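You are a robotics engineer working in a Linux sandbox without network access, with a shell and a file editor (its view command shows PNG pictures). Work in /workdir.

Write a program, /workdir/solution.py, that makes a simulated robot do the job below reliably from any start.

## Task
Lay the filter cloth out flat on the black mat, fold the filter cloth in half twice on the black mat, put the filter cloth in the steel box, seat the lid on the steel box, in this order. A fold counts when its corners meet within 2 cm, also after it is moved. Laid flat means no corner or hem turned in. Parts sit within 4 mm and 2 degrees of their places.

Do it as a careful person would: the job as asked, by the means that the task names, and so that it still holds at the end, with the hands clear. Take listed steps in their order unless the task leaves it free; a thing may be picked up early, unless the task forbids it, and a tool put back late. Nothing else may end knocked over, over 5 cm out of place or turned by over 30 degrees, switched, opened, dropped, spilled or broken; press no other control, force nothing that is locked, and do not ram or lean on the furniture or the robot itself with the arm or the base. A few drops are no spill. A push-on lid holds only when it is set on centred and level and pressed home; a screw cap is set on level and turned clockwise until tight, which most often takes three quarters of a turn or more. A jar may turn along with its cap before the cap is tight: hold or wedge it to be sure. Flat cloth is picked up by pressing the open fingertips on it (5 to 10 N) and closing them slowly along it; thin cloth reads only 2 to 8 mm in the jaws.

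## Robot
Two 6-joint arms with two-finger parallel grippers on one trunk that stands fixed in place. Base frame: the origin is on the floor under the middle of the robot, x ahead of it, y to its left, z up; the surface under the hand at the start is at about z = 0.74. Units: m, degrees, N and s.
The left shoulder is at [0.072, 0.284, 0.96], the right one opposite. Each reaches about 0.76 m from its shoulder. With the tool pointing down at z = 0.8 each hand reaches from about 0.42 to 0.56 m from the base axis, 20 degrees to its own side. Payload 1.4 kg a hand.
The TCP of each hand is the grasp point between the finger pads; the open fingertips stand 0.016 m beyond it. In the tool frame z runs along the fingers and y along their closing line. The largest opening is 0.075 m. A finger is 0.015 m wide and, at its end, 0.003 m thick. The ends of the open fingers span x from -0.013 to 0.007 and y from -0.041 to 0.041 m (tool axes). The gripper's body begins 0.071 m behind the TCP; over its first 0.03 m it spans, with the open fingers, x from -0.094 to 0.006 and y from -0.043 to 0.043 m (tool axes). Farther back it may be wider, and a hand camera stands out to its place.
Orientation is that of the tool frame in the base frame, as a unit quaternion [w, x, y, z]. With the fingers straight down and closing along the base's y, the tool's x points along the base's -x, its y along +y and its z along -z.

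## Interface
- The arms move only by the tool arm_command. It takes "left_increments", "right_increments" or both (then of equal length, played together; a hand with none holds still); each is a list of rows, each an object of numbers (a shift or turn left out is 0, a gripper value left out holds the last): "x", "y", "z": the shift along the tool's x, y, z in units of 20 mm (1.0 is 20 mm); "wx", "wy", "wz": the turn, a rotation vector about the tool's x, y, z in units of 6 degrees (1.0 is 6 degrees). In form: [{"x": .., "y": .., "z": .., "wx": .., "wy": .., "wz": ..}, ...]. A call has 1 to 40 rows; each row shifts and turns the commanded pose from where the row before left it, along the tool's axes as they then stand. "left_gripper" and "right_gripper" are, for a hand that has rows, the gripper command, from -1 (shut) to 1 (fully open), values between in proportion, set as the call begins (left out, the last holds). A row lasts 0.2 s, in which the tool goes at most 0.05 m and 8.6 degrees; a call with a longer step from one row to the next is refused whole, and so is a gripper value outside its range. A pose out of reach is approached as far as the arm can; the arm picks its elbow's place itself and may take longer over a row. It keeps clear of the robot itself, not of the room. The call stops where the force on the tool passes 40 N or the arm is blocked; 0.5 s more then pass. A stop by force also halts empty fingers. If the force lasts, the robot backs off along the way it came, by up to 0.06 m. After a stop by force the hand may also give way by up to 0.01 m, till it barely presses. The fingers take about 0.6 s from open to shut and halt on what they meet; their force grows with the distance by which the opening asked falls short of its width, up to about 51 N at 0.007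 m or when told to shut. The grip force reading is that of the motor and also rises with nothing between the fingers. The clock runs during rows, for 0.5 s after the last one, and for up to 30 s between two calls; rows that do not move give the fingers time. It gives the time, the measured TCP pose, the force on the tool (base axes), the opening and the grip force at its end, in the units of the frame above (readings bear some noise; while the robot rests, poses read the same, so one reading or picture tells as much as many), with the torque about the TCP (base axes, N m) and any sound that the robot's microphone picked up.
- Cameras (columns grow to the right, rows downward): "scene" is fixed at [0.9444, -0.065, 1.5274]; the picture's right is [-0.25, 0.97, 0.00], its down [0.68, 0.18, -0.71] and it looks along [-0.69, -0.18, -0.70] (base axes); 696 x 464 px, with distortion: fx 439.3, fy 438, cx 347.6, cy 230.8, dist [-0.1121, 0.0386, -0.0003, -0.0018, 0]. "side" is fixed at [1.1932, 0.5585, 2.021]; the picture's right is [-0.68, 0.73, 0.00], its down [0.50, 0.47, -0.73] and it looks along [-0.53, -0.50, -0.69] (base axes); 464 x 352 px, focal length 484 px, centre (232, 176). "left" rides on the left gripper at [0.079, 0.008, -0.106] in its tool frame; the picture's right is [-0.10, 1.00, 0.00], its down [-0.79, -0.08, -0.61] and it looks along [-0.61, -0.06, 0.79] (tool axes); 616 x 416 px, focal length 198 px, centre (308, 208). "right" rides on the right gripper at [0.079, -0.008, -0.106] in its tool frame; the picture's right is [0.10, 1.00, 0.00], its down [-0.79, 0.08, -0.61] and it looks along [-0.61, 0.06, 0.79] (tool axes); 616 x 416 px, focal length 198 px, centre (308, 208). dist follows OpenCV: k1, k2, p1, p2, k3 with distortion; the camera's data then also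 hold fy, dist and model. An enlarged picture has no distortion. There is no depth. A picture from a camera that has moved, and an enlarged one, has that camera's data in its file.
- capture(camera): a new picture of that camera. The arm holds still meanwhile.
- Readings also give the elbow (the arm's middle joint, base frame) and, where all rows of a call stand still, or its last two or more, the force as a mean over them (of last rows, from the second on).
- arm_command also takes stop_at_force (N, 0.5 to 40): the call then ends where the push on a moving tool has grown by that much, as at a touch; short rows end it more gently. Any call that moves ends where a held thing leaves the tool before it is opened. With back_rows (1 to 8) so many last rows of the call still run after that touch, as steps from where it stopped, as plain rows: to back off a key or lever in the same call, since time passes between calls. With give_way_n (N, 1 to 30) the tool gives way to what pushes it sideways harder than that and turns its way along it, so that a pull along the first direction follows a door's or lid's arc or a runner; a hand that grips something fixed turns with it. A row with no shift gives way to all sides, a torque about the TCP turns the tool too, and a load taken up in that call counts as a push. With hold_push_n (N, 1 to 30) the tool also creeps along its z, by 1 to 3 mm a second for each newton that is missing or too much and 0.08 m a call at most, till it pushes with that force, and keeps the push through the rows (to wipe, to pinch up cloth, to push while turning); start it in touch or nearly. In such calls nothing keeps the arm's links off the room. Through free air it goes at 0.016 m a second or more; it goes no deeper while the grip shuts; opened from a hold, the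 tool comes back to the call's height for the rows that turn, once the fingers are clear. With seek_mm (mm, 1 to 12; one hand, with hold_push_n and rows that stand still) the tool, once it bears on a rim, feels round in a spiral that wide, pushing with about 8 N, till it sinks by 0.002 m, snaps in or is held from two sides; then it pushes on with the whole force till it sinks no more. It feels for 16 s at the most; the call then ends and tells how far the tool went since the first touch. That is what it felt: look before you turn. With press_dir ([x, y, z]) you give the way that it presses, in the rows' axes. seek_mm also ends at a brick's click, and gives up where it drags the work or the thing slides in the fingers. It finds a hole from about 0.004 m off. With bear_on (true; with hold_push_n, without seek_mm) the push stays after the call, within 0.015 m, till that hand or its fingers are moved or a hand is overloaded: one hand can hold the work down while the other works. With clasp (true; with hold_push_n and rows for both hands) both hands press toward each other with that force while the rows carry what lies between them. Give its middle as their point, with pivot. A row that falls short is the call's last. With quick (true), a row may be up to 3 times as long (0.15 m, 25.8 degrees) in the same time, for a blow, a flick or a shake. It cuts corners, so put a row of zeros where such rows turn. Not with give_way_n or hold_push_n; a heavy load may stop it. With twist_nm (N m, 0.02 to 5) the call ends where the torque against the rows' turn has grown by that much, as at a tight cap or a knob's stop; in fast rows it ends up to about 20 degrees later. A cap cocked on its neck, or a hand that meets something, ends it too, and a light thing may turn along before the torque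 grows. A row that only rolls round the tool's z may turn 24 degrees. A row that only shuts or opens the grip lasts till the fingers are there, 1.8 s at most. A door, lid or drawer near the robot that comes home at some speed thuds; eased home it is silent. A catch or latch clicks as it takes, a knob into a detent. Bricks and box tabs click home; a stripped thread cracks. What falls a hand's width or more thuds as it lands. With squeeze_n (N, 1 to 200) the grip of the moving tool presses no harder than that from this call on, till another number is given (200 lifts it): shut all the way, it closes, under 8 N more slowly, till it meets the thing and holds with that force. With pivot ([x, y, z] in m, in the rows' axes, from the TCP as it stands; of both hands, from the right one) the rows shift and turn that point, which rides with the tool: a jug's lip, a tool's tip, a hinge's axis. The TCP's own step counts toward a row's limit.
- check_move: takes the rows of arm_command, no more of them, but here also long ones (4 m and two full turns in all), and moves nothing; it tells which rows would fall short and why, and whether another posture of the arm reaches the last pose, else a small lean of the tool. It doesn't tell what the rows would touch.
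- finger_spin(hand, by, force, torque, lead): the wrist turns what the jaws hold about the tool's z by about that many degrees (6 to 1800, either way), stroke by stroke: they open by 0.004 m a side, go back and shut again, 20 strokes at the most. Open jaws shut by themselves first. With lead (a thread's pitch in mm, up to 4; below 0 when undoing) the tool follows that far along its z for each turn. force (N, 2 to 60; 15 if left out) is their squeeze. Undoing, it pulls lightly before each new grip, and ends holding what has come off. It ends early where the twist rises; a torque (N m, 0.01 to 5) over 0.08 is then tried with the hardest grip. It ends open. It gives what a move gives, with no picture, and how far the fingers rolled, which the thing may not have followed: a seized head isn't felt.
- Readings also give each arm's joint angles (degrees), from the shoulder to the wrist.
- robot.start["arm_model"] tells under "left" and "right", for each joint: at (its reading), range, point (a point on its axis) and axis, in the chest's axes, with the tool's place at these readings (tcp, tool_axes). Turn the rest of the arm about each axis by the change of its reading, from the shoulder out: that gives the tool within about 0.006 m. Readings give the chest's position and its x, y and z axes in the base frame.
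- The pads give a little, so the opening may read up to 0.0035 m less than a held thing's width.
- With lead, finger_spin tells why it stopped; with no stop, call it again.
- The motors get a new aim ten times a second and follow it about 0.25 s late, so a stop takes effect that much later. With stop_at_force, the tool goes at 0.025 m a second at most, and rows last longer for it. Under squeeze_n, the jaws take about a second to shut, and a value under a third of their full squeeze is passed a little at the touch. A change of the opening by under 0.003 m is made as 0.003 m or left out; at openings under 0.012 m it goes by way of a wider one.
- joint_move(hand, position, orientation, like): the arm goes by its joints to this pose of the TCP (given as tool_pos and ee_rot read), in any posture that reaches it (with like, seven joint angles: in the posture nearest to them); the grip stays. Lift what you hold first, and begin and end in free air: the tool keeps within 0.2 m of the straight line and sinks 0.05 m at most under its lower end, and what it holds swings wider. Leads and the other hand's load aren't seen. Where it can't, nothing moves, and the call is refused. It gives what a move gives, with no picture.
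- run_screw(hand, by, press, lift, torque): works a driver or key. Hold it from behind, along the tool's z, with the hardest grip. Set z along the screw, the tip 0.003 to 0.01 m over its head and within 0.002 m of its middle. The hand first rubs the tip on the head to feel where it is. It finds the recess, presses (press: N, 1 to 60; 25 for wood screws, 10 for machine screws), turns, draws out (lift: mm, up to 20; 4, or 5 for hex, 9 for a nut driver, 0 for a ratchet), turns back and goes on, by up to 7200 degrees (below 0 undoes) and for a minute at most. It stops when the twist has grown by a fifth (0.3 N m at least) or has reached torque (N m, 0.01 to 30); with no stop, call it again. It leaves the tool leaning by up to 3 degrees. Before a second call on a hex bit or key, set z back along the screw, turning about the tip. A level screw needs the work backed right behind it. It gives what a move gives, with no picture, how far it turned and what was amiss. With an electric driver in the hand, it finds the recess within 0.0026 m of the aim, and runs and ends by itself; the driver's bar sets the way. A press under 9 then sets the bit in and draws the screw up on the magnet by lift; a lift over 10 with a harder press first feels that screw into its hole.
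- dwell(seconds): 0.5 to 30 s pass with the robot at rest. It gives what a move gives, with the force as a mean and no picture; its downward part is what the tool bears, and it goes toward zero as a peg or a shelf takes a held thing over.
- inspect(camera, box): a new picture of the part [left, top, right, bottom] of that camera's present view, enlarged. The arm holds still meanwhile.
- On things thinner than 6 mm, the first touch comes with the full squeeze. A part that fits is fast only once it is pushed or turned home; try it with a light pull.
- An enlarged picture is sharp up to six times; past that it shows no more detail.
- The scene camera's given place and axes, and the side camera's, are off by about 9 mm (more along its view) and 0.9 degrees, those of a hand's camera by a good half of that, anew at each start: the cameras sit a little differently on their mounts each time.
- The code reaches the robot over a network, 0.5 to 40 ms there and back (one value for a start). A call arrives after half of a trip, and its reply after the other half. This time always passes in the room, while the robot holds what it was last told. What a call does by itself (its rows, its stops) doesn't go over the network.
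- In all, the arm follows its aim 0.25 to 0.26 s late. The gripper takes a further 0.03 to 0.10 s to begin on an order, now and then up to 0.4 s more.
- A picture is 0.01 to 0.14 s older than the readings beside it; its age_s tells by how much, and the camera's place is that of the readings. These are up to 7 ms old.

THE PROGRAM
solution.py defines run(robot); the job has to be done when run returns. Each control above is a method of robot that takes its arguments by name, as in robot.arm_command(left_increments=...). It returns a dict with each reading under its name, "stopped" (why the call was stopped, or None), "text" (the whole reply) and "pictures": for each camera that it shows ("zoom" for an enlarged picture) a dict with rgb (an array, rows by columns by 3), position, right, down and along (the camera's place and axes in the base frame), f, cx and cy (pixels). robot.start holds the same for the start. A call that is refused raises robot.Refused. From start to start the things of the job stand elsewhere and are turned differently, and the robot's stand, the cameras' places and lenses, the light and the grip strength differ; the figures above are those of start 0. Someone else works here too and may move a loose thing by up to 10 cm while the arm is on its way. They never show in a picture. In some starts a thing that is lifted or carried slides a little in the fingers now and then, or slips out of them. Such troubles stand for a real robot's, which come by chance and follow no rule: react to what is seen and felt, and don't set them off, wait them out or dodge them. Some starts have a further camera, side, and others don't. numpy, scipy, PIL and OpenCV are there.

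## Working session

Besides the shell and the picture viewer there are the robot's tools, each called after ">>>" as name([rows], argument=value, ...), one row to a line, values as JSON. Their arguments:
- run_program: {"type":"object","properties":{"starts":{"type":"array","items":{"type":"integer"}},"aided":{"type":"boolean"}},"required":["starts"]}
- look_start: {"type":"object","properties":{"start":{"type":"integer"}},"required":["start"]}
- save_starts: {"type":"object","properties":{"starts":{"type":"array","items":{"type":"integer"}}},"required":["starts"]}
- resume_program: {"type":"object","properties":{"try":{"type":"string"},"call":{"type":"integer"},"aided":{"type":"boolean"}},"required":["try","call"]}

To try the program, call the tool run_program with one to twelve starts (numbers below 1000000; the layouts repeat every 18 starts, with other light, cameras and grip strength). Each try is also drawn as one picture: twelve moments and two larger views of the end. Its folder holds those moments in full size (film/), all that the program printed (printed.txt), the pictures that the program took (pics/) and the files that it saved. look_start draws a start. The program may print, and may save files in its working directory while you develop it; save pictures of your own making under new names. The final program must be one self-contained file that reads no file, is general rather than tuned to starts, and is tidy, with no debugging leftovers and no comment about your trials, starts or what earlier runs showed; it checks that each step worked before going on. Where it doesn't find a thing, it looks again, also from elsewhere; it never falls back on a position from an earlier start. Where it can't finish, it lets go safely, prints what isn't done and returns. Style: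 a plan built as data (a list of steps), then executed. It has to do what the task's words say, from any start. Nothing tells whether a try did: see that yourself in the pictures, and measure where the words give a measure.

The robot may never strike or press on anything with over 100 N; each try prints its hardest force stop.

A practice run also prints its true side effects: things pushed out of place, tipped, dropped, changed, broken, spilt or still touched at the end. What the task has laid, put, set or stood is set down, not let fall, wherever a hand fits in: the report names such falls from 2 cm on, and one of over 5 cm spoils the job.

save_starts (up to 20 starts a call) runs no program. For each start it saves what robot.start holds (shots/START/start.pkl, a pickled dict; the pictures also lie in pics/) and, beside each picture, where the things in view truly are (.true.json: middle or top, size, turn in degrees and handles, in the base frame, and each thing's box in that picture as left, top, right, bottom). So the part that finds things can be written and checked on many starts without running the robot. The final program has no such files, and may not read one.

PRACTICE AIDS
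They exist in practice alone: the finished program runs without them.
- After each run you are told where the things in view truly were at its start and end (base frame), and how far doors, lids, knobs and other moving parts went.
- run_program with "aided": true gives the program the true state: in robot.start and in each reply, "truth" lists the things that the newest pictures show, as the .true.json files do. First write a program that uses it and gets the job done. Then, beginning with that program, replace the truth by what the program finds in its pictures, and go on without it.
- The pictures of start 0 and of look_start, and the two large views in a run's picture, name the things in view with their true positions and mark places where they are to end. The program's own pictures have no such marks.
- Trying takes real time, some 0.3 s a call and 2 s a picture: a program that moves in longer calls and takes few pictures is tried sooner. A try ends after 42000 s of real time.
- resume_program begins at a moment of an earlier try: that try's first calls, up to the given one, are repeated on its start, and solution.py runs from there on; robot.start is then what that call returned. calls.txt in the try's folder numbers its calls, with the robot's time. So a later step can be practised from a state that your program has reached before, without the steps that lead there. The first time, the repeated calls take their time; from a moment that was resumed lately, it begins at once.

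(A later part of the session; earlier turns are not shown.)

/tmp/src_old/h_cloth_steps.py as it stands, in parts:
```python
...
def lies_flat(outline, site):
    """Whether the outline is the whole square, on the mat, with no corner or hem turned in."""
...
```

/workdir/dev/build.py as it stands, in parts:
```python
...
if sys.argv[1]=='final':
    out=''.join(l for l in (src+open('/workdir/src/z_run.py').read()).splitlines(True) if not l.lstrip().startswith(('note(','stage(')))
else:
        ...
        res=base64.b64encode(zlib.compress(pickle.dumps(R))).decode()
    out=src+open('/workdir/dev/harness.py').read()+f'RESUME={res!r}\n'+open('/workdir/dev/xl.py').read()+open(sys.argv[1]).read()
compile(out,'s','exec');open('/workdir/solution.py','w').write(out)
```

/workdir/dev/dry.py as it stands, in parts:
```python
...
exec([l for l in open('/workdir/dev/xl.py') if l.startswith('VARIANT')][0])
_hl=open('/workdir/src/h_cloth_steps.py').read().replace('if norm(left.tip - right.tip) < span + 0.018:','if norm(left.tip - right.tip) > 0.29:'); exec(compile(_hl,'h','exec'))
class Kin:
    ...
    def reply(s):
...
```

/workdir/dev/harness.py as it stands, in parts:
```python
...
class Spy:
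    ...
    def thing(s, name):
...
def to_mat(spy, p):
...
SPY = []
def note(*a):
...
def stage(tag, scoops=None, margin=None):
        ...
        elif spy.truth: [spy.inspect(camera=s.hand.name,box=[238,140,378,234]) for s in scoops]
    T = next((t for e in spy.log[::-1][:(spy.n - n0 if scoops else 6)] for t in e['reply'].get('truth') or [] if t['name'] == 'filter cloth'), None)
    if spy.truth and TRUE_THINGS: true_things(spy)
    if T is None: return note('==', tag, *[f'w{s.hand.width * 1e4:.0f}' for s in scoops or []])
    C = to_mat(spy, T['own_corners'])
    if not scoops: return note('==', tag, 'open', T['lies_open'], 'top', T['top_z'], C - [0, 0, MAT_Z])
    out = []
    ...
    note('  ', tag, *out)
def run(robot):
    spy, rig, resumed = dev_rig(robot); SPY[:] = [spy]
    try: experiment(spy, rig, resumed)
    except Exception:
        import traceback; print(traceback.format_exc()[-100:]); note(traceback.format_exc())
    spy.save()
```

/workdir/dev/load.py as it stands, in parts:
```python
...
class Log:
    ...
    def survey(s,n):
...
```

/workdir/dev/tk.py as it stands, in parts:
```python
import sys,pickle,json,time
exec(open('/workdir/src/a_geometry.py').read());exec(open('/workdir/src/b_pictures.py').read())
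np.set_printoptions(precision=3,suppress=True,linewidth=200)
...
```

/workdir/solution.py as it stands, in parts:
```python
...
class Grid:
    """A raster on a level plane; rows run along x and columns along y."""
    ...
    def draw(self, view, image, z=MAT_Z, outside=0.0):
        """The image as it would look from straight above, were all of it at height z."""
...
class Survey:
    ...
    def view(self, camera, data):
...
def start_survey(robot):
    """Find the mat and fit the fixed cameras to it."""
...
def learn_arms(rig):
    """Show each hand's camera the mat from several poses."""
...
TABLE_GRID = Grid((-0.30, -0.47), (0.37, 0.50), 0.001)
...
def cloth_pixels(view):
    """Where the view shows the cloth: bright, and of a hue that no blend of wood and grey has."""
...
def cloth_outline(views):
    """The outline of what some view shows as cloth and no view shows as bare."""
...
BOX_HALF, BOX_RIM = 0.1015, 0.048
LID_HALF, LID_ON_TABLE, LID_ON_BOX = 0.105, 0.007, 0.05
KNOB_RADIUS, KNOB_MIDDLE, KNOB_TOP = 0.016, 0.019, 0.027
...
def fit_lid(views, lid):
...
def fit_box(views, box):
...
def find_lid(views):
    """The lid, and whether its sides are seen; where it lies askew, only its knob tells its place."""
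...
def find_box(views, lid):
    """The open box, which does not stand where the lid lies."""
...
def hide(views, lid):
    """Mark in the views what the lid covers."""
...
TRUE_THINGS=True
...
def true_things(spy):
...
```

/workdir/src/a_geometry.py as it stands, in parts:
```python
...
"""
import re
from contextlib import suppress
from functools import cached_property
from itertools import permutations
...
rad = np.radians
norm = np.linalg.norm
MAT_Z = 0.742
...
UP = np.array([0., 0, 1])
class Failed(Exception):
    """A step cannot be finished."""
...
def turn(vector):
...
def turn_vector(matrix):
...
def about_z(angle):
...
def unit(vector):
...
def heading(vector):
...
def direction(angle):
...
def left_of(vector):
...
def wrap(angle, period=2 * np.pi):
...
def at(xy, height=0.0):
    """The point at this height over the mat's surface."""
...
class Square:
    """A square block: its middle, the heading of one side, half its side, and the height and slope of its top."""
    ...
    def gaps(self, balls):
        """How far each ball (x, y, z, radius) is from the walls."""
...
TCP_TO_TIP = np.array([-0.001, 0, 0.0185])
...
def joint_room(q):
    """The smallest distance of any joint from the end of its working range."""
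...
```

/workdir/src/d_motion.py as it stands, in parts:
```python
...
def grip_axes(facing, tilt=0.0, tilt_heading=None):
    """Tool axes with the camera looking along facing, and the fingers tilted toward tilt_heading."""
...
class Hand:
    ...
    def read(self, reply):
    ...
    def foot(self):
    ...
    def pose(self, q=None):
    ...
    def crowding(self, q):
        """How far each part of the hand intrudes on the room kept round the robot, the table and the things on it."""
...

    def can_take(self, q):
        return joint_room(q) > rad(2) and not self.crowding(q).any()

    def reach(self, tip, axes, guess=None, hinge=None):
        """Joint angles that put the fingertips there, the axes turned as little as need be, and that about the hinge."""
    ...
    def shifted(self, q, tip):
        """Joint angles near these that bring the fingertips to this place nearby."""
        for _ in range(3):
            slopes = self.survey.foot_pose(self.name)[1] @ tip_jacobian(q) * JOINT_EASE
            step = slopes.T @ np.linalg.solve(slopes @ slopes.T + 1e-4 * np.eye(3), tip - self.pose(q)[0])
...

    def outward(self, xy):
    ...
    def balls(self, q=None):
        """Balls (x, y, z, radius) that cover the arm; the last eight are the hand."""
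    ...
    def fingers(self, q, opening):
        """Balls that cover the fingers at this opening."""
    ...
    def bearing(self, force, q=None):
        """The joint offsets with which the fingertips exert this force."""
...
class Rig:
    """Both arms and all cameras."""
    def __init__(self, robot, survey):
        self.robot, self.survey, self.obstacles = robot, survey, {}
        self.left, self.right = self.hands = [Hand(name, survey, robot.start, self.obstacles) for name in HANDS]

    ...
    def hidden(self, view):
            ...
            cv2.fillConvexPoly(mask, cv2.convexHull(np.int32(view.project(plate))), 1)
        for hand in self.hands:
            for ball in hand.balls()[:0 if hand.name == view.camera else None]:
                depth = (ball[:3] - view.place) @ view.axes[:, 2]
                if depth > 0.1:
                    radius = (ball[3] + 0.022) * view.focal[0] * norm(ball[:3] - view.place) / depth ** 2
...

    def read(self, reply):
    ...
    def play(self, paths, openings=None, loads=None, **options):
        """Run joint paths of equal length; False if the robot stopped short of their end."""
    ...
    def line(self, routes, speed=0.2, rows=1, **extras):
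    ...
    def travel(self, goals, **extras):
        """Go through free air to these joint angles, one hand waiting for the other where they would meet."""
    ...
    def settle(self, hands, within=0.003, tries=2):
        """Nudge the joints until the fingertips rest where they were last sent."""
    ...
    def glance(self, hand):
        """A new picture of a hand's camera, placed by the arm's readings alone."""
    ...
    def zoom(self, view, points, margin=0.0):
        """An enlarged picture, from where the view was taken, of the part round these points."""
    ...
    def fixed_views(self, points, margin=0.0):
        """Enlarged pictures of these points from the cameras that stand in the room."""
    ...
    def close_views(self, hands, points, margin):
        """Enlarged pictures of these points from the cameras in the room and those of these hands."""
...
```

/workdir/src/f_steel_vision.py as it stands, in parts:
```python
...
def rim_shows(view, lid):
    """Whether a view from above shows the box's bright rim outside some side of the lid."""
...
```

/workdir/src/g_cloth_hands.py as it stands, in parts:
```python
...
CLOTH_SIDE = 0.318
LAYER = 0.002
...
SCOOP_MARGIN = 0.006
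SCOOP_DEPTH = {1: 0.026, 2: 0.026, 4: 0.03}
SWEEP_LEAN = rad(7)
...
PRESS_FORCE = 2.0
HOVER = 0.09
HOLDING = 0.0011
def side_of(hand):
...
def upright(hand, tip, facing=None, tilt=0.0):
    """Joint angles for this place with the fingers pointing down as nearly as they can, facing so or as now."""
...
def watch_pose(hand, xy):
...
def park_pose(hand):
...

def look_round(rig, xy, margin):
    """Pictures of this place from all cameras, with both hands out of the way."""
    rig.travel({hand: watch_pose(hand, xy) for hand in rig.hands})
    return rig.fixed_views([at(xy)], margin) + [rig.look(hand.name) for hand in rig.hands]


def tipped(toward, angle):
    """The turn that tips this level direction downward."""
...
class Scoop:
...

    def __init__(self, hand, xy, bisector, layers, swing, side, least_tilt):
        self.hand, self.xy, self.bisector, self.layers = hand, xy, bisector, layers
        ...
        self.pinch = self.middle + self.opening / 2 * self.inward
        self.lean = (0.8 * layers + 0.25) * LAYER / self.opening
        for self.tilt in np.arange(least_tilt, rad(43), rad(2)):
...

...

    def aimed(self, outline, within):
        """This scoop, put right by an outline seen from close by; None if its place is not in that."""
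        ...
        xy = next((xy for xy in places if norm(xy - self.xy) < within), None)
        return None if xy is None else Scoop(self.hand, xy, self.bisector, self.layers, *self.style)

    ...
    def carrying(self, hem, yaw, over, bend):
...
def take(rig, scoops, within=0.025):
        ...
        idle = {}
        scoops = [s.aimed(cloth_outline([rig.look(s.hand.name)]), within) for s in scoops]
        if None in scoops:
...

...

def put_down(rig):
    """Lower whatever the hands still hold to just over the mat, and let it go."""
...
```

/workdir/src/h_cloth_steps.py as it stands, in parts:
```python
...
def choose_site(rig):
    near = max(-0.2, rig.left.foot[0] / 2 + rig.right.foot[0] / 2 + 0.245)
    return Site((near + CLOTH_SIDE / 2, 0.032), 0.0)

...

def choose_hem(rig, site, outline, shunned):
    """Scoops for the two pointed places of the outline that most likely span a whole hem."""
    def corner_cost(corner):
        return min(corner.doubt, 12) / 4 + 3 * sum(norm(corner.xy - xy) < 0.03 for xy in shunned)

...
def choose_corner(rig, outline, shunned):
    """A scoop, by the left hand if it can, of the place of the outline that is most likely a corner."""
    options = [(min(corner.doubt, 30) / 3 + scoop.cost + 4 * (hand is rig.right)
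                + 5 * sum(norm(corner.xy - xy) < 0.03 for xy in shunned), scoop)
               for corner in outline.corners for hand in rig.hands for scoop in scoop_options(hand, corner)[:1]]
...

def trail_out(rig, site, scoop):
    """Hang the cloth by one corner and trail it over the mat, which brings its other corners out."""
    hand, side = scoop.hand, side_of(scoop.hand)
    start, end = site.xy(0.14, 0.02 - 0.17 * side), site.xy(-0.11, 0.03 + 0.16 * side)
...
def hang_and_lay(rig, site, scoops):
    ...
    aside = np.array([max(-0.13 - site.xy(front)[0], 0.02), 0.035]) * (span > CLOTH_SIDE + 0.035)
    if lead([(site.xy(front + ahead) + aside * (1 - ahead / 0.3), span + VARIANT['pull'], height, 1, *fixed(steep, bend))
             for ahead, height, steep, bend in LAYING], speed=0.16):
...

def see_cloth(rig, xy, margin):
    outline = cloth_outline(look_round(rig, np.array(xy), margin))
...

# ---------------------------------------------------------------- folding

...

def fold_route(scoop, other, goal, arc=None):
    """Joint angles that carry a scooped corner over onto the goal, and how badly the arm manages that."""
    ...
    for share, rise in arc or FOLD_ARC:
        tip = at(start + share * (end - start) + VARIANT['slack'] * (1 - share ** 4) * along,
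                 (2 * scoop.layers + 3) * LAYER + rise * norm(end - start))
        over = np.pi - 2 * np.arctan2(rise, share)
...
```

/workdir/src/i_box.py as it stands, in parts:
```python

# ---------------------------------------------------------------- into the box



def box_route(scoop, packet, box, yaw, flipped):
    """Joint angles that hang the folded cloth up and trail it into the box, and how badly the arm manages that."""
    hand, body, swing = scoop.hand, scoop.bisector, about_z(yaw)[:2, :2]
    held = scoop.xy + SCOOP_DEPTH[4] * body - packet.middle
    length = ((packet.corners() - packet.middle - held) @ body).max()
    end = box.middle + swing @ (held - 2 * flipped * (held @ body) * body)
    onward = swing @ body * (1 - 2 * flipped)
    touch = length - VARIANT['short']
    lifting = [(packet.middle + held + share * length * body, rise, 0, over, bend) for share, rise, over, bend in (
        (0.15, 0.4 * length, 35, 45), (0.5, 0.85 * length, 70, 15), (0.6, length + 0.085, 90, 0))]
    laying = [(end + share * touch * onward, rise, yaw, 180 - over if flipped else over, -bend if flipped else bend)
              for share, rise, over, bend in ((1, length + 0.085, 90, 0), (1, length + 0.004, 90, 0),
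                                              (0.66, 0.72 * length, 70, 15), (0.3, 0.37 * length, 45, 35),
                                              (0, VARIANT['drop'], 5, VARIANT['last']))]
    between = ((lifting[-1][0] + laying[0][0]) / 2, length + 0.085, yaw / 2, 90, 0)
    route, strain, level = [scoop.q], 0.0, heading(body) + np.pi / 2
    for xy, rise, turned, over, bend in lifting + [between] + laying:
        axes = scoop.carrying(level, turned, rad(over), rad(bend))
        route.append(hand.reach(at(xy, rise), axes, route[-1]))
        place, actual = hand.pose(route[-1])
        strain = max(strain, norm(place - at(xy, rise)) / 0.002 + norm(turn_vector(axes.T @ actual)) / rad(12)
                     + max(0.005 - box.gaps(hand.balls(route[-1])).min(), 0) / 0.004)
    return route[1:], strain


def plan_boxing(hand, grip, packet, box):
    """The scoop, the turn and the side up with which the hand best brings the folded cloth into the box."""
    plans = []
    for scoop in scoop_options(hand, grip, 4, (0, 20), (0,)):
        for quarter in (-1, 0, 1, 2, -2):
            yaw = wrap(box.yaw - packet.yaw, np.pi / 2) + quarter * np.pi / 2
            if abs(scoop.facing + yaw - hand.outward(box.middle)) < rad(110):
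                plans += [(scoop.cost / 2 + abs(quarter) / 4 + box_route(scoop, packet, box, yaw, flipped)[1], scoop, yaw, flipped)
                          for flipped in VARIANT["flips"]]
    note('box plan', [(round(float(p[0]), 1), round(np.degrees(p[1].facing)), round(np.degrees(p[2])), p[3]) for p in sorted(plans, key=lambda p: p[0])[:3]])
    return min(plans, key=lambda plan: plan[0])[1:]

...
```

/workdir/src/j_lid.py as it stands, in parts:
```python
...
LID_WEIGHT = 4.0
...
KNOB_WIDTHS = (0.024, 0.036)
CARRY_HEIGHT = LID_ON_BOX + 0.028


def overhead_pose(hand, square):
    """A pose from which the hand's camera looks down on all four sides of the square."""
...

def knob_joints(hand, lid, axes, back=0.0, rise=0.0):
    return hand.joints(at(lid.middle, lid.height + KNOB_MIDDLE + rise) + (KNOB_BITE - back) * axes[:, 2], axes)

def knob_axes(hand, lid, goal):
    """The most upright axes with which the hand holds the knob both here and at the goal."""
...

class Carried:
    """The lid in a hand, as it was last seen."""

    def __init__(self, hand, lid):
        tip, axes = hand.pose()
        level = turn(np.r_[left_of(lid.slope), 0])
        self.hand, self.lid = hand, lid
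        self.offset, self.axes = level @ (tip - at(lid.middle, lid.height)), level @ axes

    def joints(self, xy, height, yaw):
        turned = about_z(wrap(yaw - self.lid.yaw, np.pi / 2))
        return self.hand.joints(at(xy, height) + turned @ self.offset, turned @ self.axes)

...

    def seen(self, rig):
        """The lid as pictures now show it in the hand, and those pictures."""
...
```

```bash
cd /workdir; python3 - <<'E'
def sub(p,*pairs):
    s=open(p).read()
    for a,b in pairs:
        assert s.count(a)==1,(p,a,s.count(a)); s=s.replace(a,b)
    open(p,'w').write(s)
sub('src/a_geometry.py',("import re\nfrom contextlib","import re\nfrom collections import Counter, namedtuple\nfrom contextlib"))
sub('src/d_motion.py',
("        self.robot, self.survey, self.obstacles = robot, survey, {}\n","        self.robot, self.survey, self.obstacles, self.time = robot, survey, {}, 0.0\n"),
("""        for hand in self.hands:
            hand.read(reply)
        return reply""","""        for hand in self.hands:
            hand.read(reply)
        self.time = reply['time_s']
        return reply"""),
("""    def can_take(self, q):
        return joint_room(q) > rad(2) and not self.crowding(q).any()""","""    def can_take(self, q, intrusion=0.0):
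        return joint_room(q) > rad(2) and self.crowding(q).max() <= intrusion"""))
sub('src/g_cloth_hands.py',
("SCOOP_DEPTH = {1: 0.026, 2: 0.026, 4: 0.03}","SCOOP_DEPTH = {1: 0.018, 2: 0.016, 4: 0.02}\nSCOOP_LEANS = {1: rad(3.2), 2: rad(5.5), 4: rad(12)}"),
('''def look_round(rig, xy, margin):
    """Pictures of this place from all cameras, with both hands out of the way."""
    rig.travel({hand: watch_pose(hand, xy) for hand in rig.hands})
    return rig.fixed_views([at(xy)], margin) + [rig.look(hand.name) for hand in rig.hands]


''',''),
("self.lean = (0.8 * layers + 0.25) * LAYER / self.opening","self.lean = SCOOP_LEANS[layers] + steeper"),
("def __init__(self, hand, xy, bisector, layers, swing, side, least_tilt):","def __init__(self, hand, xy, bisector, layers, swing, side, least_tilt, steeper=0.0):"),
("    def aimed(self, outline, within):","    def aimed(self, outline, within, steeper):"),
("Scoop(self.hand, xy, self.bisector, self.layers, *self.style)","Scoop(self.hand, xy, self.bisector, self.layers, *self.style, steeper)"),
("    for _ in range(3):\n        if not rig.travel({s.hand: s.pose(HOVER)","    for tried in range(3):\n        if not rig.travel({s.hand: s.pose(HOVER)"),
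("s.aimed(cloth_outline([rig.look(s.hand.name)]), within) for s in scoops]","s.aimed(cloth_outline([rig.look(s.hand.name)]), within + 0.01 * tried, rad(3) * tried) for s in scoops]"),
('''def put_down(rig):''','''def wipe_off(rig, ways, opening=0.013):
    """Open the fingers a little and draw each hand off its corner the way that the corner points."""
    rig.grip(dict.fromkeys(ways, opening), rows=2)
    routes = {}
    for hand, way in ways.items():
        tip, axes = hand.pose()
        routes[hand] = [hand.reach(tip + np.r_[out * way, up], axes, hand.q) for out, up in ((0.028, 0.003), (0.036, 0.045))]
    rig.line(routes, speed=0.08)


def pinch_anywhere(rig, outline):
    """Pinch the cloth up where it is deepest and a hand gets at it; that hand, or None."""
    depth = cv2.distanceTransform(np.uint8(outline.mask), cv2.DIST_L2, 3)[::12, ::12]
    cells = np.argwhere(depth > 8)
    for xy in TABLE_GRID.place(12 * cells[np.argsort(-depth[tuple(cells.T)])])[:80]:
        hand = min(rig.hands, key=lambda hand: norm(xy - hand.foot[:2]))
        low, high = (upright(hand, at(xy, height), hand.outward(xy)) for height in (0.002, 0.12))
        clear = all(thing.gaps(hand.fingers(low, 0.04)).min() > 0.006 for thing in rig.obstacles.values())
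        if clear and not rig.obstacles['lid'].outside(xy) < 0 and norm(hand.pose(low)[0] - at(xy)) < 0.006:
            rig.travel({hand: high, rig.other(hand): park_pose(rig.other(hand))}, openings={hand: 0.04})
            rig.line({hand: [upright(hand, at(xy, 0.03))]}, speed=0.12)
            rig.line({hand: [low]}, speed=0.03, loads={hand: hand.bearing(-PRESS_FORCE * UP, low)})
            rig.grip({hand: 0.0}, rows=9, squeeze_n=30)
            rig.line({hand: [high]}, speed=0.12)
            return hand if hand.width > HOLDING else None
    return None


def put_down(rig):'''))
sub('src/h_cloth_steps.py',
("CLOTH_SIDE / 2, 0.032), 0.0)","CLOTH_SIDE / 2, 0.025), 0.0)"),
("        return min(corner.doubt, 12) / 4 + 3 * sum(norm(corner.xy - xy) < 0.03 for xy in shunned)",
 "        return min(corner.doubt, 12) / 4 + min(corner.blunt / 0.012, 1) + shunning(corner, shunned)"),
('''def choose_hem(rig, site, outline, shunned):''','''def shunning(corner, shunned):
    return sum(cost for xy, cost in shunned if norm(corner.xy - xy) < 0.03)


def choose_hem(rig, site, outline, shunned):'''),
("""(min(corner.doubt, 30) / 3 + scoop.cost + 4 * (hand is rig.right)
                + 5 * sum(norm(corner.xy - xy) < 0.03 for xy in shunned), scoop)""",
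"""(min(corner.doubt, 30) / 3 + scoop.cost + 4 * (hand is rig.right) + 2 * shunning(corner, shunned), scoop)"""),
('''def trail_out(rig, site, scoop):
    """Hang the cloth by one corner and trail it over the mat, which brings its other corners out."""
    hand, side = scoop.hand, side_of(scoop.hand)''','''def trail_out(rig, site, hand):
    """Hang the cloth by one corner and trail it over the mat, which brings its other corners out."""
    side = side_of(hand)'''),
("span + VARIANT['pull']","span + 0.008"),
("at(start + share * (end - start) + VARIANT['slack'] * (1 - share ** 4) * along,\n                 (2 * scoop.layers + 3)","at(start + share * (end - start), (2 * scoop.layers + 3)"))
s=open('src/h_cloth_steps.py').read()
a=s.index('def see_cloth'); b=s.index('# ---------------------------------------------------------------- folding')
s=s[:a]+'''def lies_flat(job):
    return flaw(job.cloth, job.site) < min(0.8 + 0.1 * job.tries[spread_cloth], 1.5)


def spread_cloth(job):
    """One round of spreading: lay the cloth out by a hem or, where none shows, trail it out by a corner."""
    rig, site, outline = job.rig, job.site, job.cloth
    if not len(outline.points):
        raise Failed('the cloth is not in view')
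    heap = outline.area < 0.035 and np.ptp(outline.points, axis=0).max() < 0.27 or outline.middle[1] > 0.2
    stuck = job.lays >= 3 and outline.area < 0.9 * CLOTH_SIDE ** 2
    scoops = (not heap and not stuck and choose_hem(rig, site, outline, job.shunned)
              or choose_corner(rig, outline, job.shunned))
    if not scoops or job.misses >= 3:
        hand, job.shunned, job.lays, job.misses = pinch_anywhere(rig, outline), [], 0, 0
        return hand and trail_out(rig, site, hand)
    made = take(rig, scoops, 0.035)
    if not made:
        job.shunned, job.misses = job.shunned + [(scoop.xy, 3.0) for scoop in scoops], job.misses + 1
    elif len(made) == 2:
        hang_and_lay(rig, site, made)
        job.shunned, job.lays, job.misses = [(hand.tip[:2], 1.0) for hand in rig.hands], job.lays + 1, 0
    else:
        trail_out(rig, site, made[0].hand)
        job.shunned, job.lays, job.misses = [], 0, 0


'''+s[b:]
a=s.index('def fold_route')
s=s[:a]+'''def fold_route(scoop, other, goal, arc=FOLD_ARC):
    """Joint angles that carry a scooped corner over onto the goal, how badly the arm manages that,
    and the way that the corner then points."""
    hand, hem = scoop.hand, scoop.hem(other.xy - scoop.xy)
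    along, depth = direction(hem), SCOOP_DEPTH[scoop.layers]
    pointing = scoop.bisector - 2 * (scoop.bisector @ along) * along
    start, end = scoop.xy + depth * scoop.bisector, goal - depth * pointing
    route, strain = [scoop.q], 0.0
    for share, rise in arc:
        tip = at(start + share * (end - start), (2 * scoop.layers + 3) * LAYER + rise * norm(end - start))
        over = np.pi - 2 * np.arctan2(rise, share)
        axes = scoop.carrying(hem, 0, over, np.pi / 2 - over * 140 / 180)
        route.append(hand.reach(tip, axes, route[-1], np.r_[along, 0]))
        place, actual = hand.pose(route[-1])
        strain = max(strain, norm(place - tip) / 0.002 + norm((axes.T - actual.T) @ np.r_[along, 0]) / 0.3)
    return route[1:], strain + norm(turn_vector(axes.T @ actual)) / rad(50), pointing


def plan_fold(rig, corners, goals, layers):
    """The cost and the scoops, by the left hand and the right, that best carry the corners onto the goals."""
    choices = []
    for hand, corner, other, goal in zip(rig.hands, corners, corners[::-1], goals):
        choices.append([])
        tilts = (0,) if layers == 1 else (24, 36) if corner.xy[0] < other.xy[0] else (0, 12)
        for scoop in scoop_options(hand, corner, layers, tilts, (0, 15, -15))[:4]:
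            route, strain, _ = fold_route(scoop, other, goal, FOLD_ARC[1::2])
            stops = np.array([scoop.pose(HOVER), scoop.q] + route)
            between = interp1d(range(len(stops)), stops, axis=0)(np.linspace(0, len(stops) - 1, 2 * len(stops) - 1))
            choices[-1].append((scoop.cost + strain, scoop, [hand.balls(q) for q in between]))
    plans = [(a + b + max(0.035 - min(map(gap_between, left_balls, right_balls)), 0) / 0.005, [s, t])
             for a, s, left_balls in choices[0] for b, t, right_balls in choices[1]]
    return min(plans, key=lambda plan: plan[0], default=(np.inf, None))


def fold(rig, ways, layers, within):
    """Take two corners and lay them over onto their goals, in the easiest of these ways; those goals."""
    plans = [plan_fold(rig, corners, goals, layers) + (goals,) for corners, goals in ways]
    note('fold plan', *[float(plan[0]) for plan in plans])
    _, scoops, goals = min(plans, key=lambda plan: plan[0])
    scoops = scoops and take(rig, scoops, within)
    if not scoops:
        raise Failed('the corners cannot be taken')
    routes = {s.hand: fold_route(s, t, goal) for s, t, goal in zip(scoops, scoops[::-1], goals)}
    if not rig.line({hand: route for hand, (route, _, _) in routes.items()}, speed=0.11):
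        raise Failed('a corner was lost on the way')
    rig.settle(rig.hands, 0.0025)
    note('folded', *[hand.tip - hand.pose(r[0][-1])[0] for hand, r in routes.items()], 'goals', *goals, 'tips', *[h.tip[:2] for h in rig.hands], 'lean', *[np.round([h.pose()[1][:2, 2] @ r[2], h.pose()[1][2, 2]], 2).tolist() for h, r in routes.items()])
    stage('down', scoops, 0.08)
    wipe_off(rig, {hand: pointing for hand, (_, _, pointing) in routes.items()})
    return goals


def corners_of(job):
    quad = job.cloth.quad(job.site.ahead)
    if quad is None:
        raise Failed('the cloth shows no four corners')
    return quad


def fold_far_to_near(job):
    near_left, far_left, far_right, near_right = corners_of(job)
    fold(job.rig, [((far_left, far_right), (near_left.xy, near_right.xy))], 1,
         0.01 + 0.006 * job.tries[fold_far_to_near])


def fold_sideways(job):
    near_left, far_left, far_right, near_right = corners_of(job)
    goals = fold(job.rig, [((far_left, near_left), (far_right.xy, near_right.xy)),
                           ((near_right, far_right), (near_left.xy, far_left.xy))], 2,
                 0.01 + 0.006 * job.tries[fold_sideways])
    job.open_corner = min(goals, key=lambda xy: xy @ job.site.ahead) - np.mean(goals, 0) / 2 - job.cloth.middle / 2


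def has_shape(outline, short, long):
    """Whether the outline fills a rectangle with these sides; a flap that is off makes it wider or leaves it gaps."""
    if not len(outline.points):
        return False
    sides = sorted(cv2.minAreaRect(np.float32(outline.points))[1])
    note('shape', np.array(sides), 'fill', outline.area / (short * long))
    return sides[0] < short + VARIANT['wide'] and sides[1] < long + VARIANT['long'] and outline.area > VARIANT['fill'] * short * long


def folded_once(job):
    return has_shape(job.cloth, CLOTH_SIDE / 2, CLOTH_SIDE) and job.cloth.quad(job.site.ahead) is not None


def folded_twice(job):
    return job.open_corner is not None and has_shape(job.cloth, CLOTH_SIDE / 2, CLOTH_SIDE / 2)
'''
open('src/h_cloth_steps.py','w').write(s)

open('src/i_box.py','w').write('''

# ---------------------------------------------------------------- into the box

BOX_LIFTING = ((0.15, 0.4, 35, 45), (0.5, 0.85, 70, 15))
BOX_LAYING = ((0.66, 0.72, 70, 15), (0.3, 0.37, 45, 35))


def box_route(scoop, packet, box, quarter):
    """Joint angles that hang the folded cloth up and trail it into the box, and how badly the arm manages that."""
    hand, body = scoop.hand, scoop.bisector
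    yaw = wrap(box.yaw - packet.yaw, np.pi / 2) + quarter * np.pi / 2
    held = scoop.xy + SCOOP_DEPTH[4] * body - packet.middle
    length = ((packet.corners() - packet.middle - held) @ body).max()
    start, end = packet.middle + held, box.middle + about_z(yaw)[:2, :2] @ held
    trail, high = (length - 0.025) * direction(heading(body) + yaw), length + 0.085
    stops = [(start + share * length * body, rise * length, 0, over, bend) for share, rise, over, bend in BOX_LIFTING]
    stops += [(start + 0.6 * length * body, high, 0, 90, 0),
              ((start + 0.6 * length * body + end + trail) / 2, high, yaw / 2, 90, 0),
              (end + trail, high, yaw, 90, 0), (end + trail, length + 0.004, yaw, 90, 0)]
    stops += [(end + share * trail, rise * length, yaw, over, bend) for share, rise, over, bend in BOX_LAYING]
    stops += [(end, 0.022, yaw, 5, 75)]
    route, strain = [scoop.q], 0.0
    for xy, rise, turned, over, bend in stops:
        axes = scoop.carrying(heading(body) + np.pi / 2, turned, rad(over), rad(bend))
        route.append(hand.reach(at(xy, rise), axes, route[-1]))
        place, actual = hand.pose(route[-1])
        strain = max(strain, norm(place - at(xy, rise)) / 0.002 + norm(turn_vector(axes.T @ actual)) / rad(12)
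                     + max(0.005 - box.gaps(hand.balls(route[-1])).min(), 0) / 0.004)
    return route[1:], strain


def plan_boxing(hand, grip, packet, box):
    """The scoop and the quarter turns with which the hand best brings the folded cloth into the box."""
    plans = [(scoop.cost / 2 + abs(quarter) / 4 + box_route(scoop, packet, box, quarter)[1], scoop, quarter)
             for scoop in scoop_options(hand, grip, 4, (0, 20), (0,)) for quarter in (-1, 0, 1, 2, -2)
             if abs(scoop.facing + quarter * np.pi / 2 - hand.outward(box.middle)) < rad(110)]
    if not plans:
        raise Failed('the folded cloth is out of reach')
    note('box plan', [(round(float(p[0]), 1), round(np.degrees(p[1].facing)), p[2]) for p in sorted(plans, key=lambda p: p[0])[:3]])
    return min(plans, key=lambda plan: plan[0])[1:]


def box_cloth(job):
    """Take the folded cloth where its four corners meet, and trail it into the box."""
    rig, hand, outline = job.rig, job.rig.right, job.cloth
    middle, _, angle = cv2.minAreaRect(np.float32(outline.points))
    packet = Square(middle, rad(angle), CLOTH_SIDE / 4)
    corner = max(packet.corners(), key=lambda xy: xy @ job.open_corner * VARIANT['corner'])
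    grip = min(outline.corners, key=lambda other: norm(other.xy - corner))
    grip.inward = unit(packet.middle - corner)
    scoop, quarter = plan_boxing(hand, grip, packet, job.box)
    made = take(rig, [scoop], 0.02)
    if not made:
        raise Failed('the folded cloth cannot be taken')
    if not rig.line({hand: box_route(made[0], packet, job.box, quarter)[0][:4]}, speed=0.15):
        raise Failed('the folded cloth was lost on the way')
    stage('hanging', made)
    job.track(rig.fixed_views([at(job.box.middle, BOX_RIM)], 0.24) + [rig.look('left')])
    if not rig.line({hand: box_route(made[0], packet, job.box, quarter)[0][4:]}, speed=0.1):
        raise Failed('the folded cloth was lost on the way')
    stage('laid in', made, 0.17)
    let_go(rig, [hand], 0.022)
    rig.line({hand: [upright(hand, np.r_[hand.tip[:2], MAT_Z + 0.13])]})


def boxed(job):
    """Whether the cloth shows in the box's opening, and nowhere outside it."""
    grid = Grid(job.box.middle - 0.2, job.box.middle + 0.2, 0.002)
    beyond = job.box.outside(grid.xy)
    shown = [grid.draw(view, cloth_pixels(view) & ~view.hidden, MAT_Z + BOX_RIM) > 0.5 for view in job.views]
    inside, outside = ([(cloth & part).sum() * grid.step ** 2 for cloth in shown] for part in (beyond < 0, beyond > 0.005))
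    note('boxed', np.array(inside) * 10, np.array(outside) * 10)
    return max(inside) > 0.008 and sorted(outside)[-2] < 0.0004
''')

s=open('src/j_lid.py').read()
a=s.index('def overhead_pose'); b=s.index('def knob_joints'); 
s=s[:a]+'''def overhead_pose(hand, square, quarter):
    """A pose from which the hand's camera looks down on the square; the gripper hides one side of it."""
    way = hand.outward(square.middle)
    facing = way + quarter * np.pi / 2 + wrap(square.yaw - way, np.pi / 2)
    axes = grip_axes(facing, rad(20), facing - rad(120) if quarter else way)
    camera = at(square.middle, square.height + 0.39)
    return hand.reach(camera + axes @ (TCP_TO_TIP - hand.survey.mount[hand.name][0]), axes)


'''+s[b:]
a=s.index('def knob_axes'); b=s.index('class Carried')
s=s[:a]+'''def knob_axes(hand, lid, goals):
    """The most upright axes with which the hand holds the knob both here and at the goals."""
    for intrusion in (0.0, 0.006, 0.012):
        for tilt in rad(np.arange(0, 53, 2)):
            for swing in rad([0, 15, -15, 30, -30]):
                axes = grip_axes(hand.outward(lid.middle) + swing, tilt)
                poses = (knob_joints(hand, place, about_z(wrap(place.yaw - lid.yaw, np.pi / 2)) @ axes, rise=rise)
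                         for place in [lid] + goals for rise in (0.004, CARRY_HEIGHT - place.height))
                if all(hand.can_take(q, intrusion) for q in poses):
                    return axes
    raise Failed('the lid is out of reach')


'''+s[b:]
a=s.index('    def seen(self, rig)')
s=s[:a]+'''    def look(self, rig, views):
        """Learn from these pictures how the lid has slid in the hand."""
        lid = self.expected()
        seen = fit_lid(views, lid) or find_lid(views)
        stage_lid('carried', lid, seen)
        if seen and seen.half and norm(seen.middle - lid.middle) < 0.03:
            self.__init__(self.hand, seen)
        return self.expected()

    def set_down(self, rig, xy, yaw):
        """Lower the lid onto the table and let it go."""
        self.move(rig, [(xy, CARRY_HEIGHT, yaw), (xy, LID_ON_TABLE + 0.015, yaw)], 0.12)
        self.move(rig, [(xy, LID_ON_TABLE, yaw)], 0.03)
        leave_knob(rig)


def take_lid(job, goals):
    """Grip the knob and lift the lid clear of the box's rim."""
    rig, hand, lid = job.rig, job.rig.right, job.lid
    for name in ('lid', 'knob') + ('box',) * (lid.height > BOX_RIM - 0.01):
        rig.obstacles.pop(name, None)
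    axes, rise = knob_axes(hand, lid, goals), 0.0 if lid.half else 0.004
    note('knob tilt', round(np.degrees(np.arccos(-axes[2, 2]))))
    rig.travel({hand: knob_joints(hand, lid, axes, 0.05, 0.03), rig.left: watch_pose(rig.left, goals[0].middle)},
               openings={hand: 0.065})
    if lid.half:
        lid = fit_lid(rig.close_views([rig.left], [at(lid.middle, lid.height)], 0.15) + [rig.glance(hand)], lid)
        stage_lid('before grip', job.lid, lid)
        if lid is None:
            raise Failed('the lid is no longer where it was')
    if not rig.line({hand: [knob_joints(hand, lid, axes, back, rise + 0.1 * back) for back in (0.03, 0)]}, speed=0.07):
        raise Failed('the fingers met the lid')
    rig.settle([hand], 0.002)
    rig.grip({hand: 0.0}, rows=4, squeeze_n=200)
    closing = unit(axes[:2, 1])
    middle = lid.middle + ((hand.tip[:2] - lid.middle) @ closing) * closing
    carried = Carried(hand, Square(middle, lid.yaw, LID_HALF, lid.height))
    carried.move(rig, [(middle, lid.height + 0.002, lid.yaw)], 0.05)
    hand.burden = LID_WEIGHT
    carried.move(rig, [(middle, lid.height + 0.015, lid.yaw), (middle, CARRY_HEIGHT + 6 * rise, lid.yaw)], 0.1)
    return carried


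def leave_knob(rig):
    hand = rig.right
    hand.burden = 0.0
    rig.play({hand: [hand.q]})
    rig.grip({hand: 0.06}, rows=3)
    tip, axes = hand.pose()
    rig.line({hand: [hand.reach(tip - 0.035 * axes[:, 2] + 0.03 * UP, axes, hand.q)]}, speed=0.12)


def drop_lid_gently(rig):
    """Lower a lid that is still in the hand until something bears it, and let it go."""
    hand = rig.right
    if hand.opening == 0 and hand.width > KNOB_WIDTHS[0]:
        tip, axes = hand.pose()
        lowest = hand.joints(at(tip, LID_ON_TABLE + KNOB_MIDDLE - KNOB_BITE), axes)
        rig.line({hand: [lowest]}, speed=0.025, stop_at_force=8)
    if hand.opening == 0 and (hand.burden or hand.width > KNOB_WIDTHS[0]):
        leave_knob(rig)


def parking_place(box):
    """A place on the table behind the box, clear of the mat."""
    return Square((max(box.corners()[:, 0].max() + LID_HALF + 0.03, 0.135), -0.34), 0.0, LID_HALF, LID_ON_TABLE)


def lid_aside(job):
    site = Square(job.site.middle, heading(job.site.ahead), CLOTH_SIDE / 2)
    corners = job.lid.corners()
    return site.outside(np.linspace(corners, np.roll(corners, 1, 0), 20)).min() > 0.022


def park_lid(job):
    place = parking_place(job.box)
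    take_lid(job, [place]).set_down(job.rig, place.middle, place.yaw)


def bring_over_box(job, carried, beside):
    """Measure the box with the lid held beside it, and carry the lid over it; again if the box moves meanwhile."""
    rig, last = job.rig, None
    for _ in range(3):
        carried.move(rig, [(beside.middle, CARRY_HEIGHT, beside.yaw)], 0.15)
        views = rig.close_views([rig.left], [at(job.box.middle, BOX_RIM), at(beside.middle, BOX_RIM)], 0.15)
        lid = carried.look(rig, views)
        box = fit_box(hide(views, lid), job.box) or find_box(views, lid)
        stage_box('beside', box)
        if box is None:
            break
        job.box = box
        carried.move(rig, [(box.middle, CARRY_HEIGHT, box.yaw)], 0.12)
        views = rig.close_views([rig.left], [at(box.middle, BOX_RIM)], 0.15)
        under = fit_box(hide(views, carried.look(rig, views)), box)
        stage_box('under lid', under)
        if any(other and norm(other.middle - box.middle) < most for other, most in ((under, 0.012), (last, 0.003))):
            return box
        last = box
    place = parking_place(job.box)
    carried.set_down(rig, place.middle, place.yaw)
    raise Failed('the box is not where it was')


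def seat_lid(job):
    """Set the lid down a little short of its place, and draw it on until its lip drops in."""
    rig, hand, box = job.rig, job.rig.right, job.box
    beside = Square(box.middle + [0.19, 0], box.yaw, LID_HALF, CARRY_HEIGHT)
    carried = take_lid(job, [Square(box.middle, box.yaw, LID_HALF, LID_ON_BOX), beside])
    box = bring_over_box(job, carried, beside)
    onward = direction(box.yaw + rad((-135, -45, 135, 45)[job.tries[seat_lid] % 4]))
    aim = box.middle - SEATING_SHY * onward
    carried.move(rig, [(aim, LID_ON_BOX + 0.013, box.yaw)], 0.05, rows=3)
    rig.settle([hand], 0.0012, 3)
    carried.move(rig, [(aim, LID_ON_BOX + 0.002, box.yaw)], 0.02)
    hand.burden = 0.0
    rig.play({hand: [hand.q] * 2}, squeeze_n=6)
    stage_lid('unloaded', carried.expected(), None, aim)
    start = hand.q.copy()
    for force in (2.5, 3.5, 4.2, 5, 6):
        rig.play({hand: [start] * 3}, loads={hand: hand.bearing(np.r_[force * onward, 0])})
        stage_lid(f'drawn {force}', carried.expected(), None, aim)
        if (hand.tip - hand.pose(start)[0])[:2] @ onward > 0.012:
            break
    leave_knob(rig)


def seated(job):
    """Whether the lid lies level on the rim, and no part of the rim shows beside it from above."""
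    rig, lid = job.rig, job.lid
    if not lid.half or lid.height < BOX_RIM or norm(lid.middle - job.box.middle) > 0.03:
        return False
    above = []
    for quarter in (0, 1):
        rig.travel({rig.right: overhead_pose(rig.right, lid, quarter)})
        above.append(rig.zoom(rig.look('right'), [at(lid.middle, lid.height)], 0.14))
    lid = fit_lid(rig.close_views([rig.left], [at(lid.middle, lid.height)], 0.14) + above, lid)
    stage_lid('END', job.lid, lid)
    return (lid is not None and lid.height < LID_ON_BOX + 0.0018 and norm(lid.slope) < rad(0.85)
            and not any([rim_shows(view, lid) for view in above]))
'''
s=s.replace("CARRY_HEIGHT = LID_ON_BOX + 0.028\n","CARRY_HEIGHT = LID_ON_BOX + 0.028\nSEATING_SHY = 0.004\n")
s=s.replace('''    def __init__(self, hand, lid):
        tip, axes = hand.pose()
        level = turn(np.r_[left_of(lid.slope), 0])
        self.hand, self.lid = hand, lid
        self.offset''','''    def __init__(self, hand, lid):
        self.hand = hand
        self.fix(lid)

    def fix(self, lid):
        tip, axes = self.hand.pose()
        level = turn(np.r_[left_of(lid.slope), 0])
        self.lid = lid
        self.offset''').replace("self.__init__(self.hand, seen)","self.fix(seen)").replace("def look(self, rig, views)","def look(self, views)").replace("carried.look(rig, views)","carried.look(views)")
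open('src/j_lid.py','w').write(s)

open('src/y_job.py','w').write('''

# ---------------------------------------------------------------- the job

TIME_LIMIT = 1800
MAT_FOCUS, STEEL_FOCUS = np.array([-0.02, 0.04]), np.array([0.05, -0.3])
VANTAGES = np.array([[0.0, -0.12], [0.05, -0.3], [0.2, -0.2], [-0.1, -0.35]])


class Job:
    """The robot, and the things as they were last seen."""

    def __init__(self, rig):
        self.rig, self.site, self.tries = rig, choose_site(rig), Counter()
        self.cloth = self.box = self.lid = self.open_corner = None
        self.views, self.shunned, self.lays, self.misses = [], [], 0, 0

    def track(self, views):
        """Follow the lid and the box in these views, search for them where they have moved, and keep clear of them."""
        lid, box = self.lid, self.box
        self.lid = lid = lid and lid.half and fit_lid(views, lid) or find_lid(views) or lid
        if lid and lid.height < BOX_RIM:
            self.box = box = box and fit_box(hide(views, lid), box) or find_box(views, lid) or box
        if lid and box:
            self.rig.obstacles.update(box=Square(box.middle, box.yaw, BOX_HALF + 0.0015, BOX_RIM),
                                      lid=Square(lid.middle, lid.yaw, LID_HALF, lid.height),
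                                      knob=Square(lid.middle, 0.0, KNOB_RADIUS, lid.height + KNOB_TOP))
            stage_things(self)

    def look(self, focus):
        """Stand back, and see the things with all cameras, closely round the focus."""
        rig = self.rig
        rig.travel({hand: watch_pose(hand, focus) for hand in rig.hands})
        hands = [rig.look(hand.name) for hand in rig.hands]
        steel = rig.fixed_views([at(STEEL_FOCUS)], 0.28)
        self.views = hands + (steel if focus is STEEL_FOCUS else rig.fixed_views([at(focus)], 0.25))
        self.cloth = cloth_outline(self.views)
        stage(f'area {self.cloth.area:.4f}')
        self.track(steel + hands)


def steel_found(job):
    return job.box is not None and job.lid is not None


def find_steel(job):
    """Look closely for the box and the lid, each time from elsewhere."""
    rig, place = job.rig, VANTAGES[job.tries[find_steel] % len(VANTAGES)]
    rig.travel({hand: watch_pose(hand, place) for hand in rig.hands})
    job.track(rig.close_views(rig.hands, [at(STEEL_FOCUS)], 0.28))


Step = namedtuple('Step', 'name act check focus tries fall_back')
PLAN = (
    Step('find the box and the lid', find_steel, steel_found, np.array([-0.06, 0.2]), 5, 0),
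    Step('make room for the cloth', park_lid, lid_aside, np.array([-0.06, 0.2]), 4, 0),
    Step('lay the cloth out flat', spread_cloth, lies_flat, MAT_FOCUS, 30, 0),
    Step('fold the cloth in half', fold_far_to_near, folded_once, MAT_FOCUS, 8, 1),
    Step('fold the cloth in half again', fold_sideways, folded_twice, MAT_FOCUS, 6, 2),
    Step('put the cloth in the box', box_cloth, boxed, STEEL_FOCUS, 5, 3),
    Step('seat the lid on the box', seat_lid, seated, STEEL_FOCUS, 8, 0),
)


def free_hands(rig):
    """Set down whatever the hands still hold."""
    drop_lid_gently(rig)
    put_down(rig)


def execute(job, plan):
    """Try each step until its check holds, going back where earlier work has come undone; the steps left."""
    done = 0
    while done < len(plan):
        step = plan[done]
        if step.check(job):
            done += 1
        elif step.fall_back and not plan[done - 1].check(job):
            done -= step.fall_back
        elif job.tries[step.act] >= step.tries or job.rig.time > TIME_LIMIT:
            break
        else:
            job.tries[step.act] += 1
            note('####', step.name, job.tries[step.act])
            try:
                step.act(job)
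            except (Failed, job.rig.robot.Refused) as trouble:
                print(f'{step.name}: {trouble}')
            free_hands(job.rig)
            job.look(step.focus)
    return plan[done:]
''')
open('src/z_run.py','w').write('''

def run(robot):
    left = PLAN
    try:
        rig = Rig(robot, start_survey(robot))
        learn_arms(rig)
        left = execute(Job(rig), PLAN)
    except (Failed, robot.Refused) as trouble:
        print(trouble)
    print('Not done: ' + '; '.join(step.name for step in left) if left else 'Done.')
''')
s=open('dev/build.py').read().replace("startswith(('note(','stage('))","startswith(('note(','stage(','stage_'))"); open('dev/build.py','w').write(s)
E
cat > dev/xl.py <<'E'
LIDS=np.array([[0.263, -0.644], [0.659, -0.388], [0.683, -0.403], [0.705, -0.352], [0.706, -0.343], [0.647, -0.348], [0.618, -0.231], [0.623, -0.29], [0.678, -0.251], [0.73, -0.211], [0.639, -0.254], [0.581, -0.254], [0.667, -0.355], [0.643, -0.302], [0.608, -0.395], [0.644, -0.39], [0.686, -0.363], [0.642, -0.254]])
def layout(spy):
    t=spy.thing('steel lid'); return int(norm(LIDS-t['centre'][:2],axis=1).argmin())
def last_truth(spy,name):
    return next((t for e in spy.log[::-1] for t in e['reply'].get('truth') or [] if t['name']==name),None) or next(t for t in spy.start['truth'] if t['name']==name)
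def true_square(spy,name,half=.103,height=.048):
    t=last_truth(spy,name); return Square(to_mat(spy,t['centre']),rad(t['yaw']-spy.mat['yaw']),half,height)
VARIANT=dict(wide=.03,long=.035,fill=.8,corner=1)
def fresh_truth(name):
    spy=SPY[0]
    for cam in (None,'scene','left','right'):
        if cam: spy.capture(camera=cam)
        for e in spy.log[::-1]:
            if e['name'] not in('capture','inspect'): break
            t=next((t for t in e['reply'].get('truth') or [] if t['name']==name),None)
            if t: return t
    return last_truth(spy,name)
def dq(s,T): return 'None' if s is None else f'{((s.middle-T.middle)*1e3).round(1)} {np.degrees(wrap(s.yaw-T.yaw,np.pi/2)):.1f}d z{(s.height-T.height)*1e3:.1f} sl{np.degrees(s.slope).round(1)}'
def true_lid():
    spy=SPY[0]; t=fresh_truth('steel lid'); s=Square(to_mat(spy,t['centre']),rad(t['yaw']-spy.mat['yaw']),.105,t['centre'][2]-.801+.0515); s.t=t; return s
def stage_lid(tag,a,b=None,aim=None):
    spy=SPY[0]
    if not spy.truth: return note('  ',tag,a.middle,None if b is None else dq(b,a))
    T=true_lid(); B=true_square(spy,'steel box'); B.height=.0515
    note('  ',tag,'| true-box',dq(T,B).split(' sl')[0],'tilt',T.t['tilt'],'| thought',dq(a,T),*(['| aim',aim-B.middle,'box',B.middle] if aim is not None else ['| seen',dq(b,T)]))
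def stage_box(tag,b):
    if SPY[0].truth: note('  ',tag,dq(b,true_square(SPY[0],'steel box')))
    else: note('  ',tag,b and b.middle)
def stage_things(job):
    spy=SPY[0]
    if not spy.truth: return note('   things',job.lid.middle,job.lid.height,job.box.middle)
    L=true_lid(); B=true_square(spy,'steel box')
    if max(norm(job.lid.middle-L.middle),norm(job.box.middle-B.middle),abs(job.lid.height-L.height))>.003 or not job.lid.half: note('   THINGS lid',dq(job.lid,L),job.lid.half,'box',dq(job.box,B))
def print(*a): note('PRINT',*a)
E
python3 - <<'E'
p='/workdir/dev/harness.py'; s=open(p).read()
s=s.replace("    if spy.truth and TRUE_THINGS: true_things(spy)\n","")
s=s.replace("'top', T['top_z'], C - [0, 0, MAT_Z])","'top', T['top_z'], C - [0, 0, MAT_Z], 'D', np.sort([norm(C[i] - C[j]) for i in range(4) for j in range(i)]))")
s=s.replace("spy.n - n0 if scoops else 6","spy.n - n0 if scoops else 7")
s=s.replace("import traceback; print(traceback.format_exc()[-100:]); note","import traceback; note")
open(p,'w').write(s)
E
cat > dev/x11.py <<'E'
def experiment(spy,rig,resumed):
    global TIME_LIMIT
    TIME_LIMIT=430
    n=layout(spy); VARIANT['corner']=1 if n in (1,4,7,9,12,14,17,3,6) else -1; note(n,VARIANT)
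    learn_arms(rig); left=execute(Job(rig),PLAN); note('LEFT',[s.name for s in left])
E
python3 dev/build.py dev/x11.py && python3 -m pyflakes solution.py 2>&1 | head
```

```text
python3.13: No module named pyflakes
```

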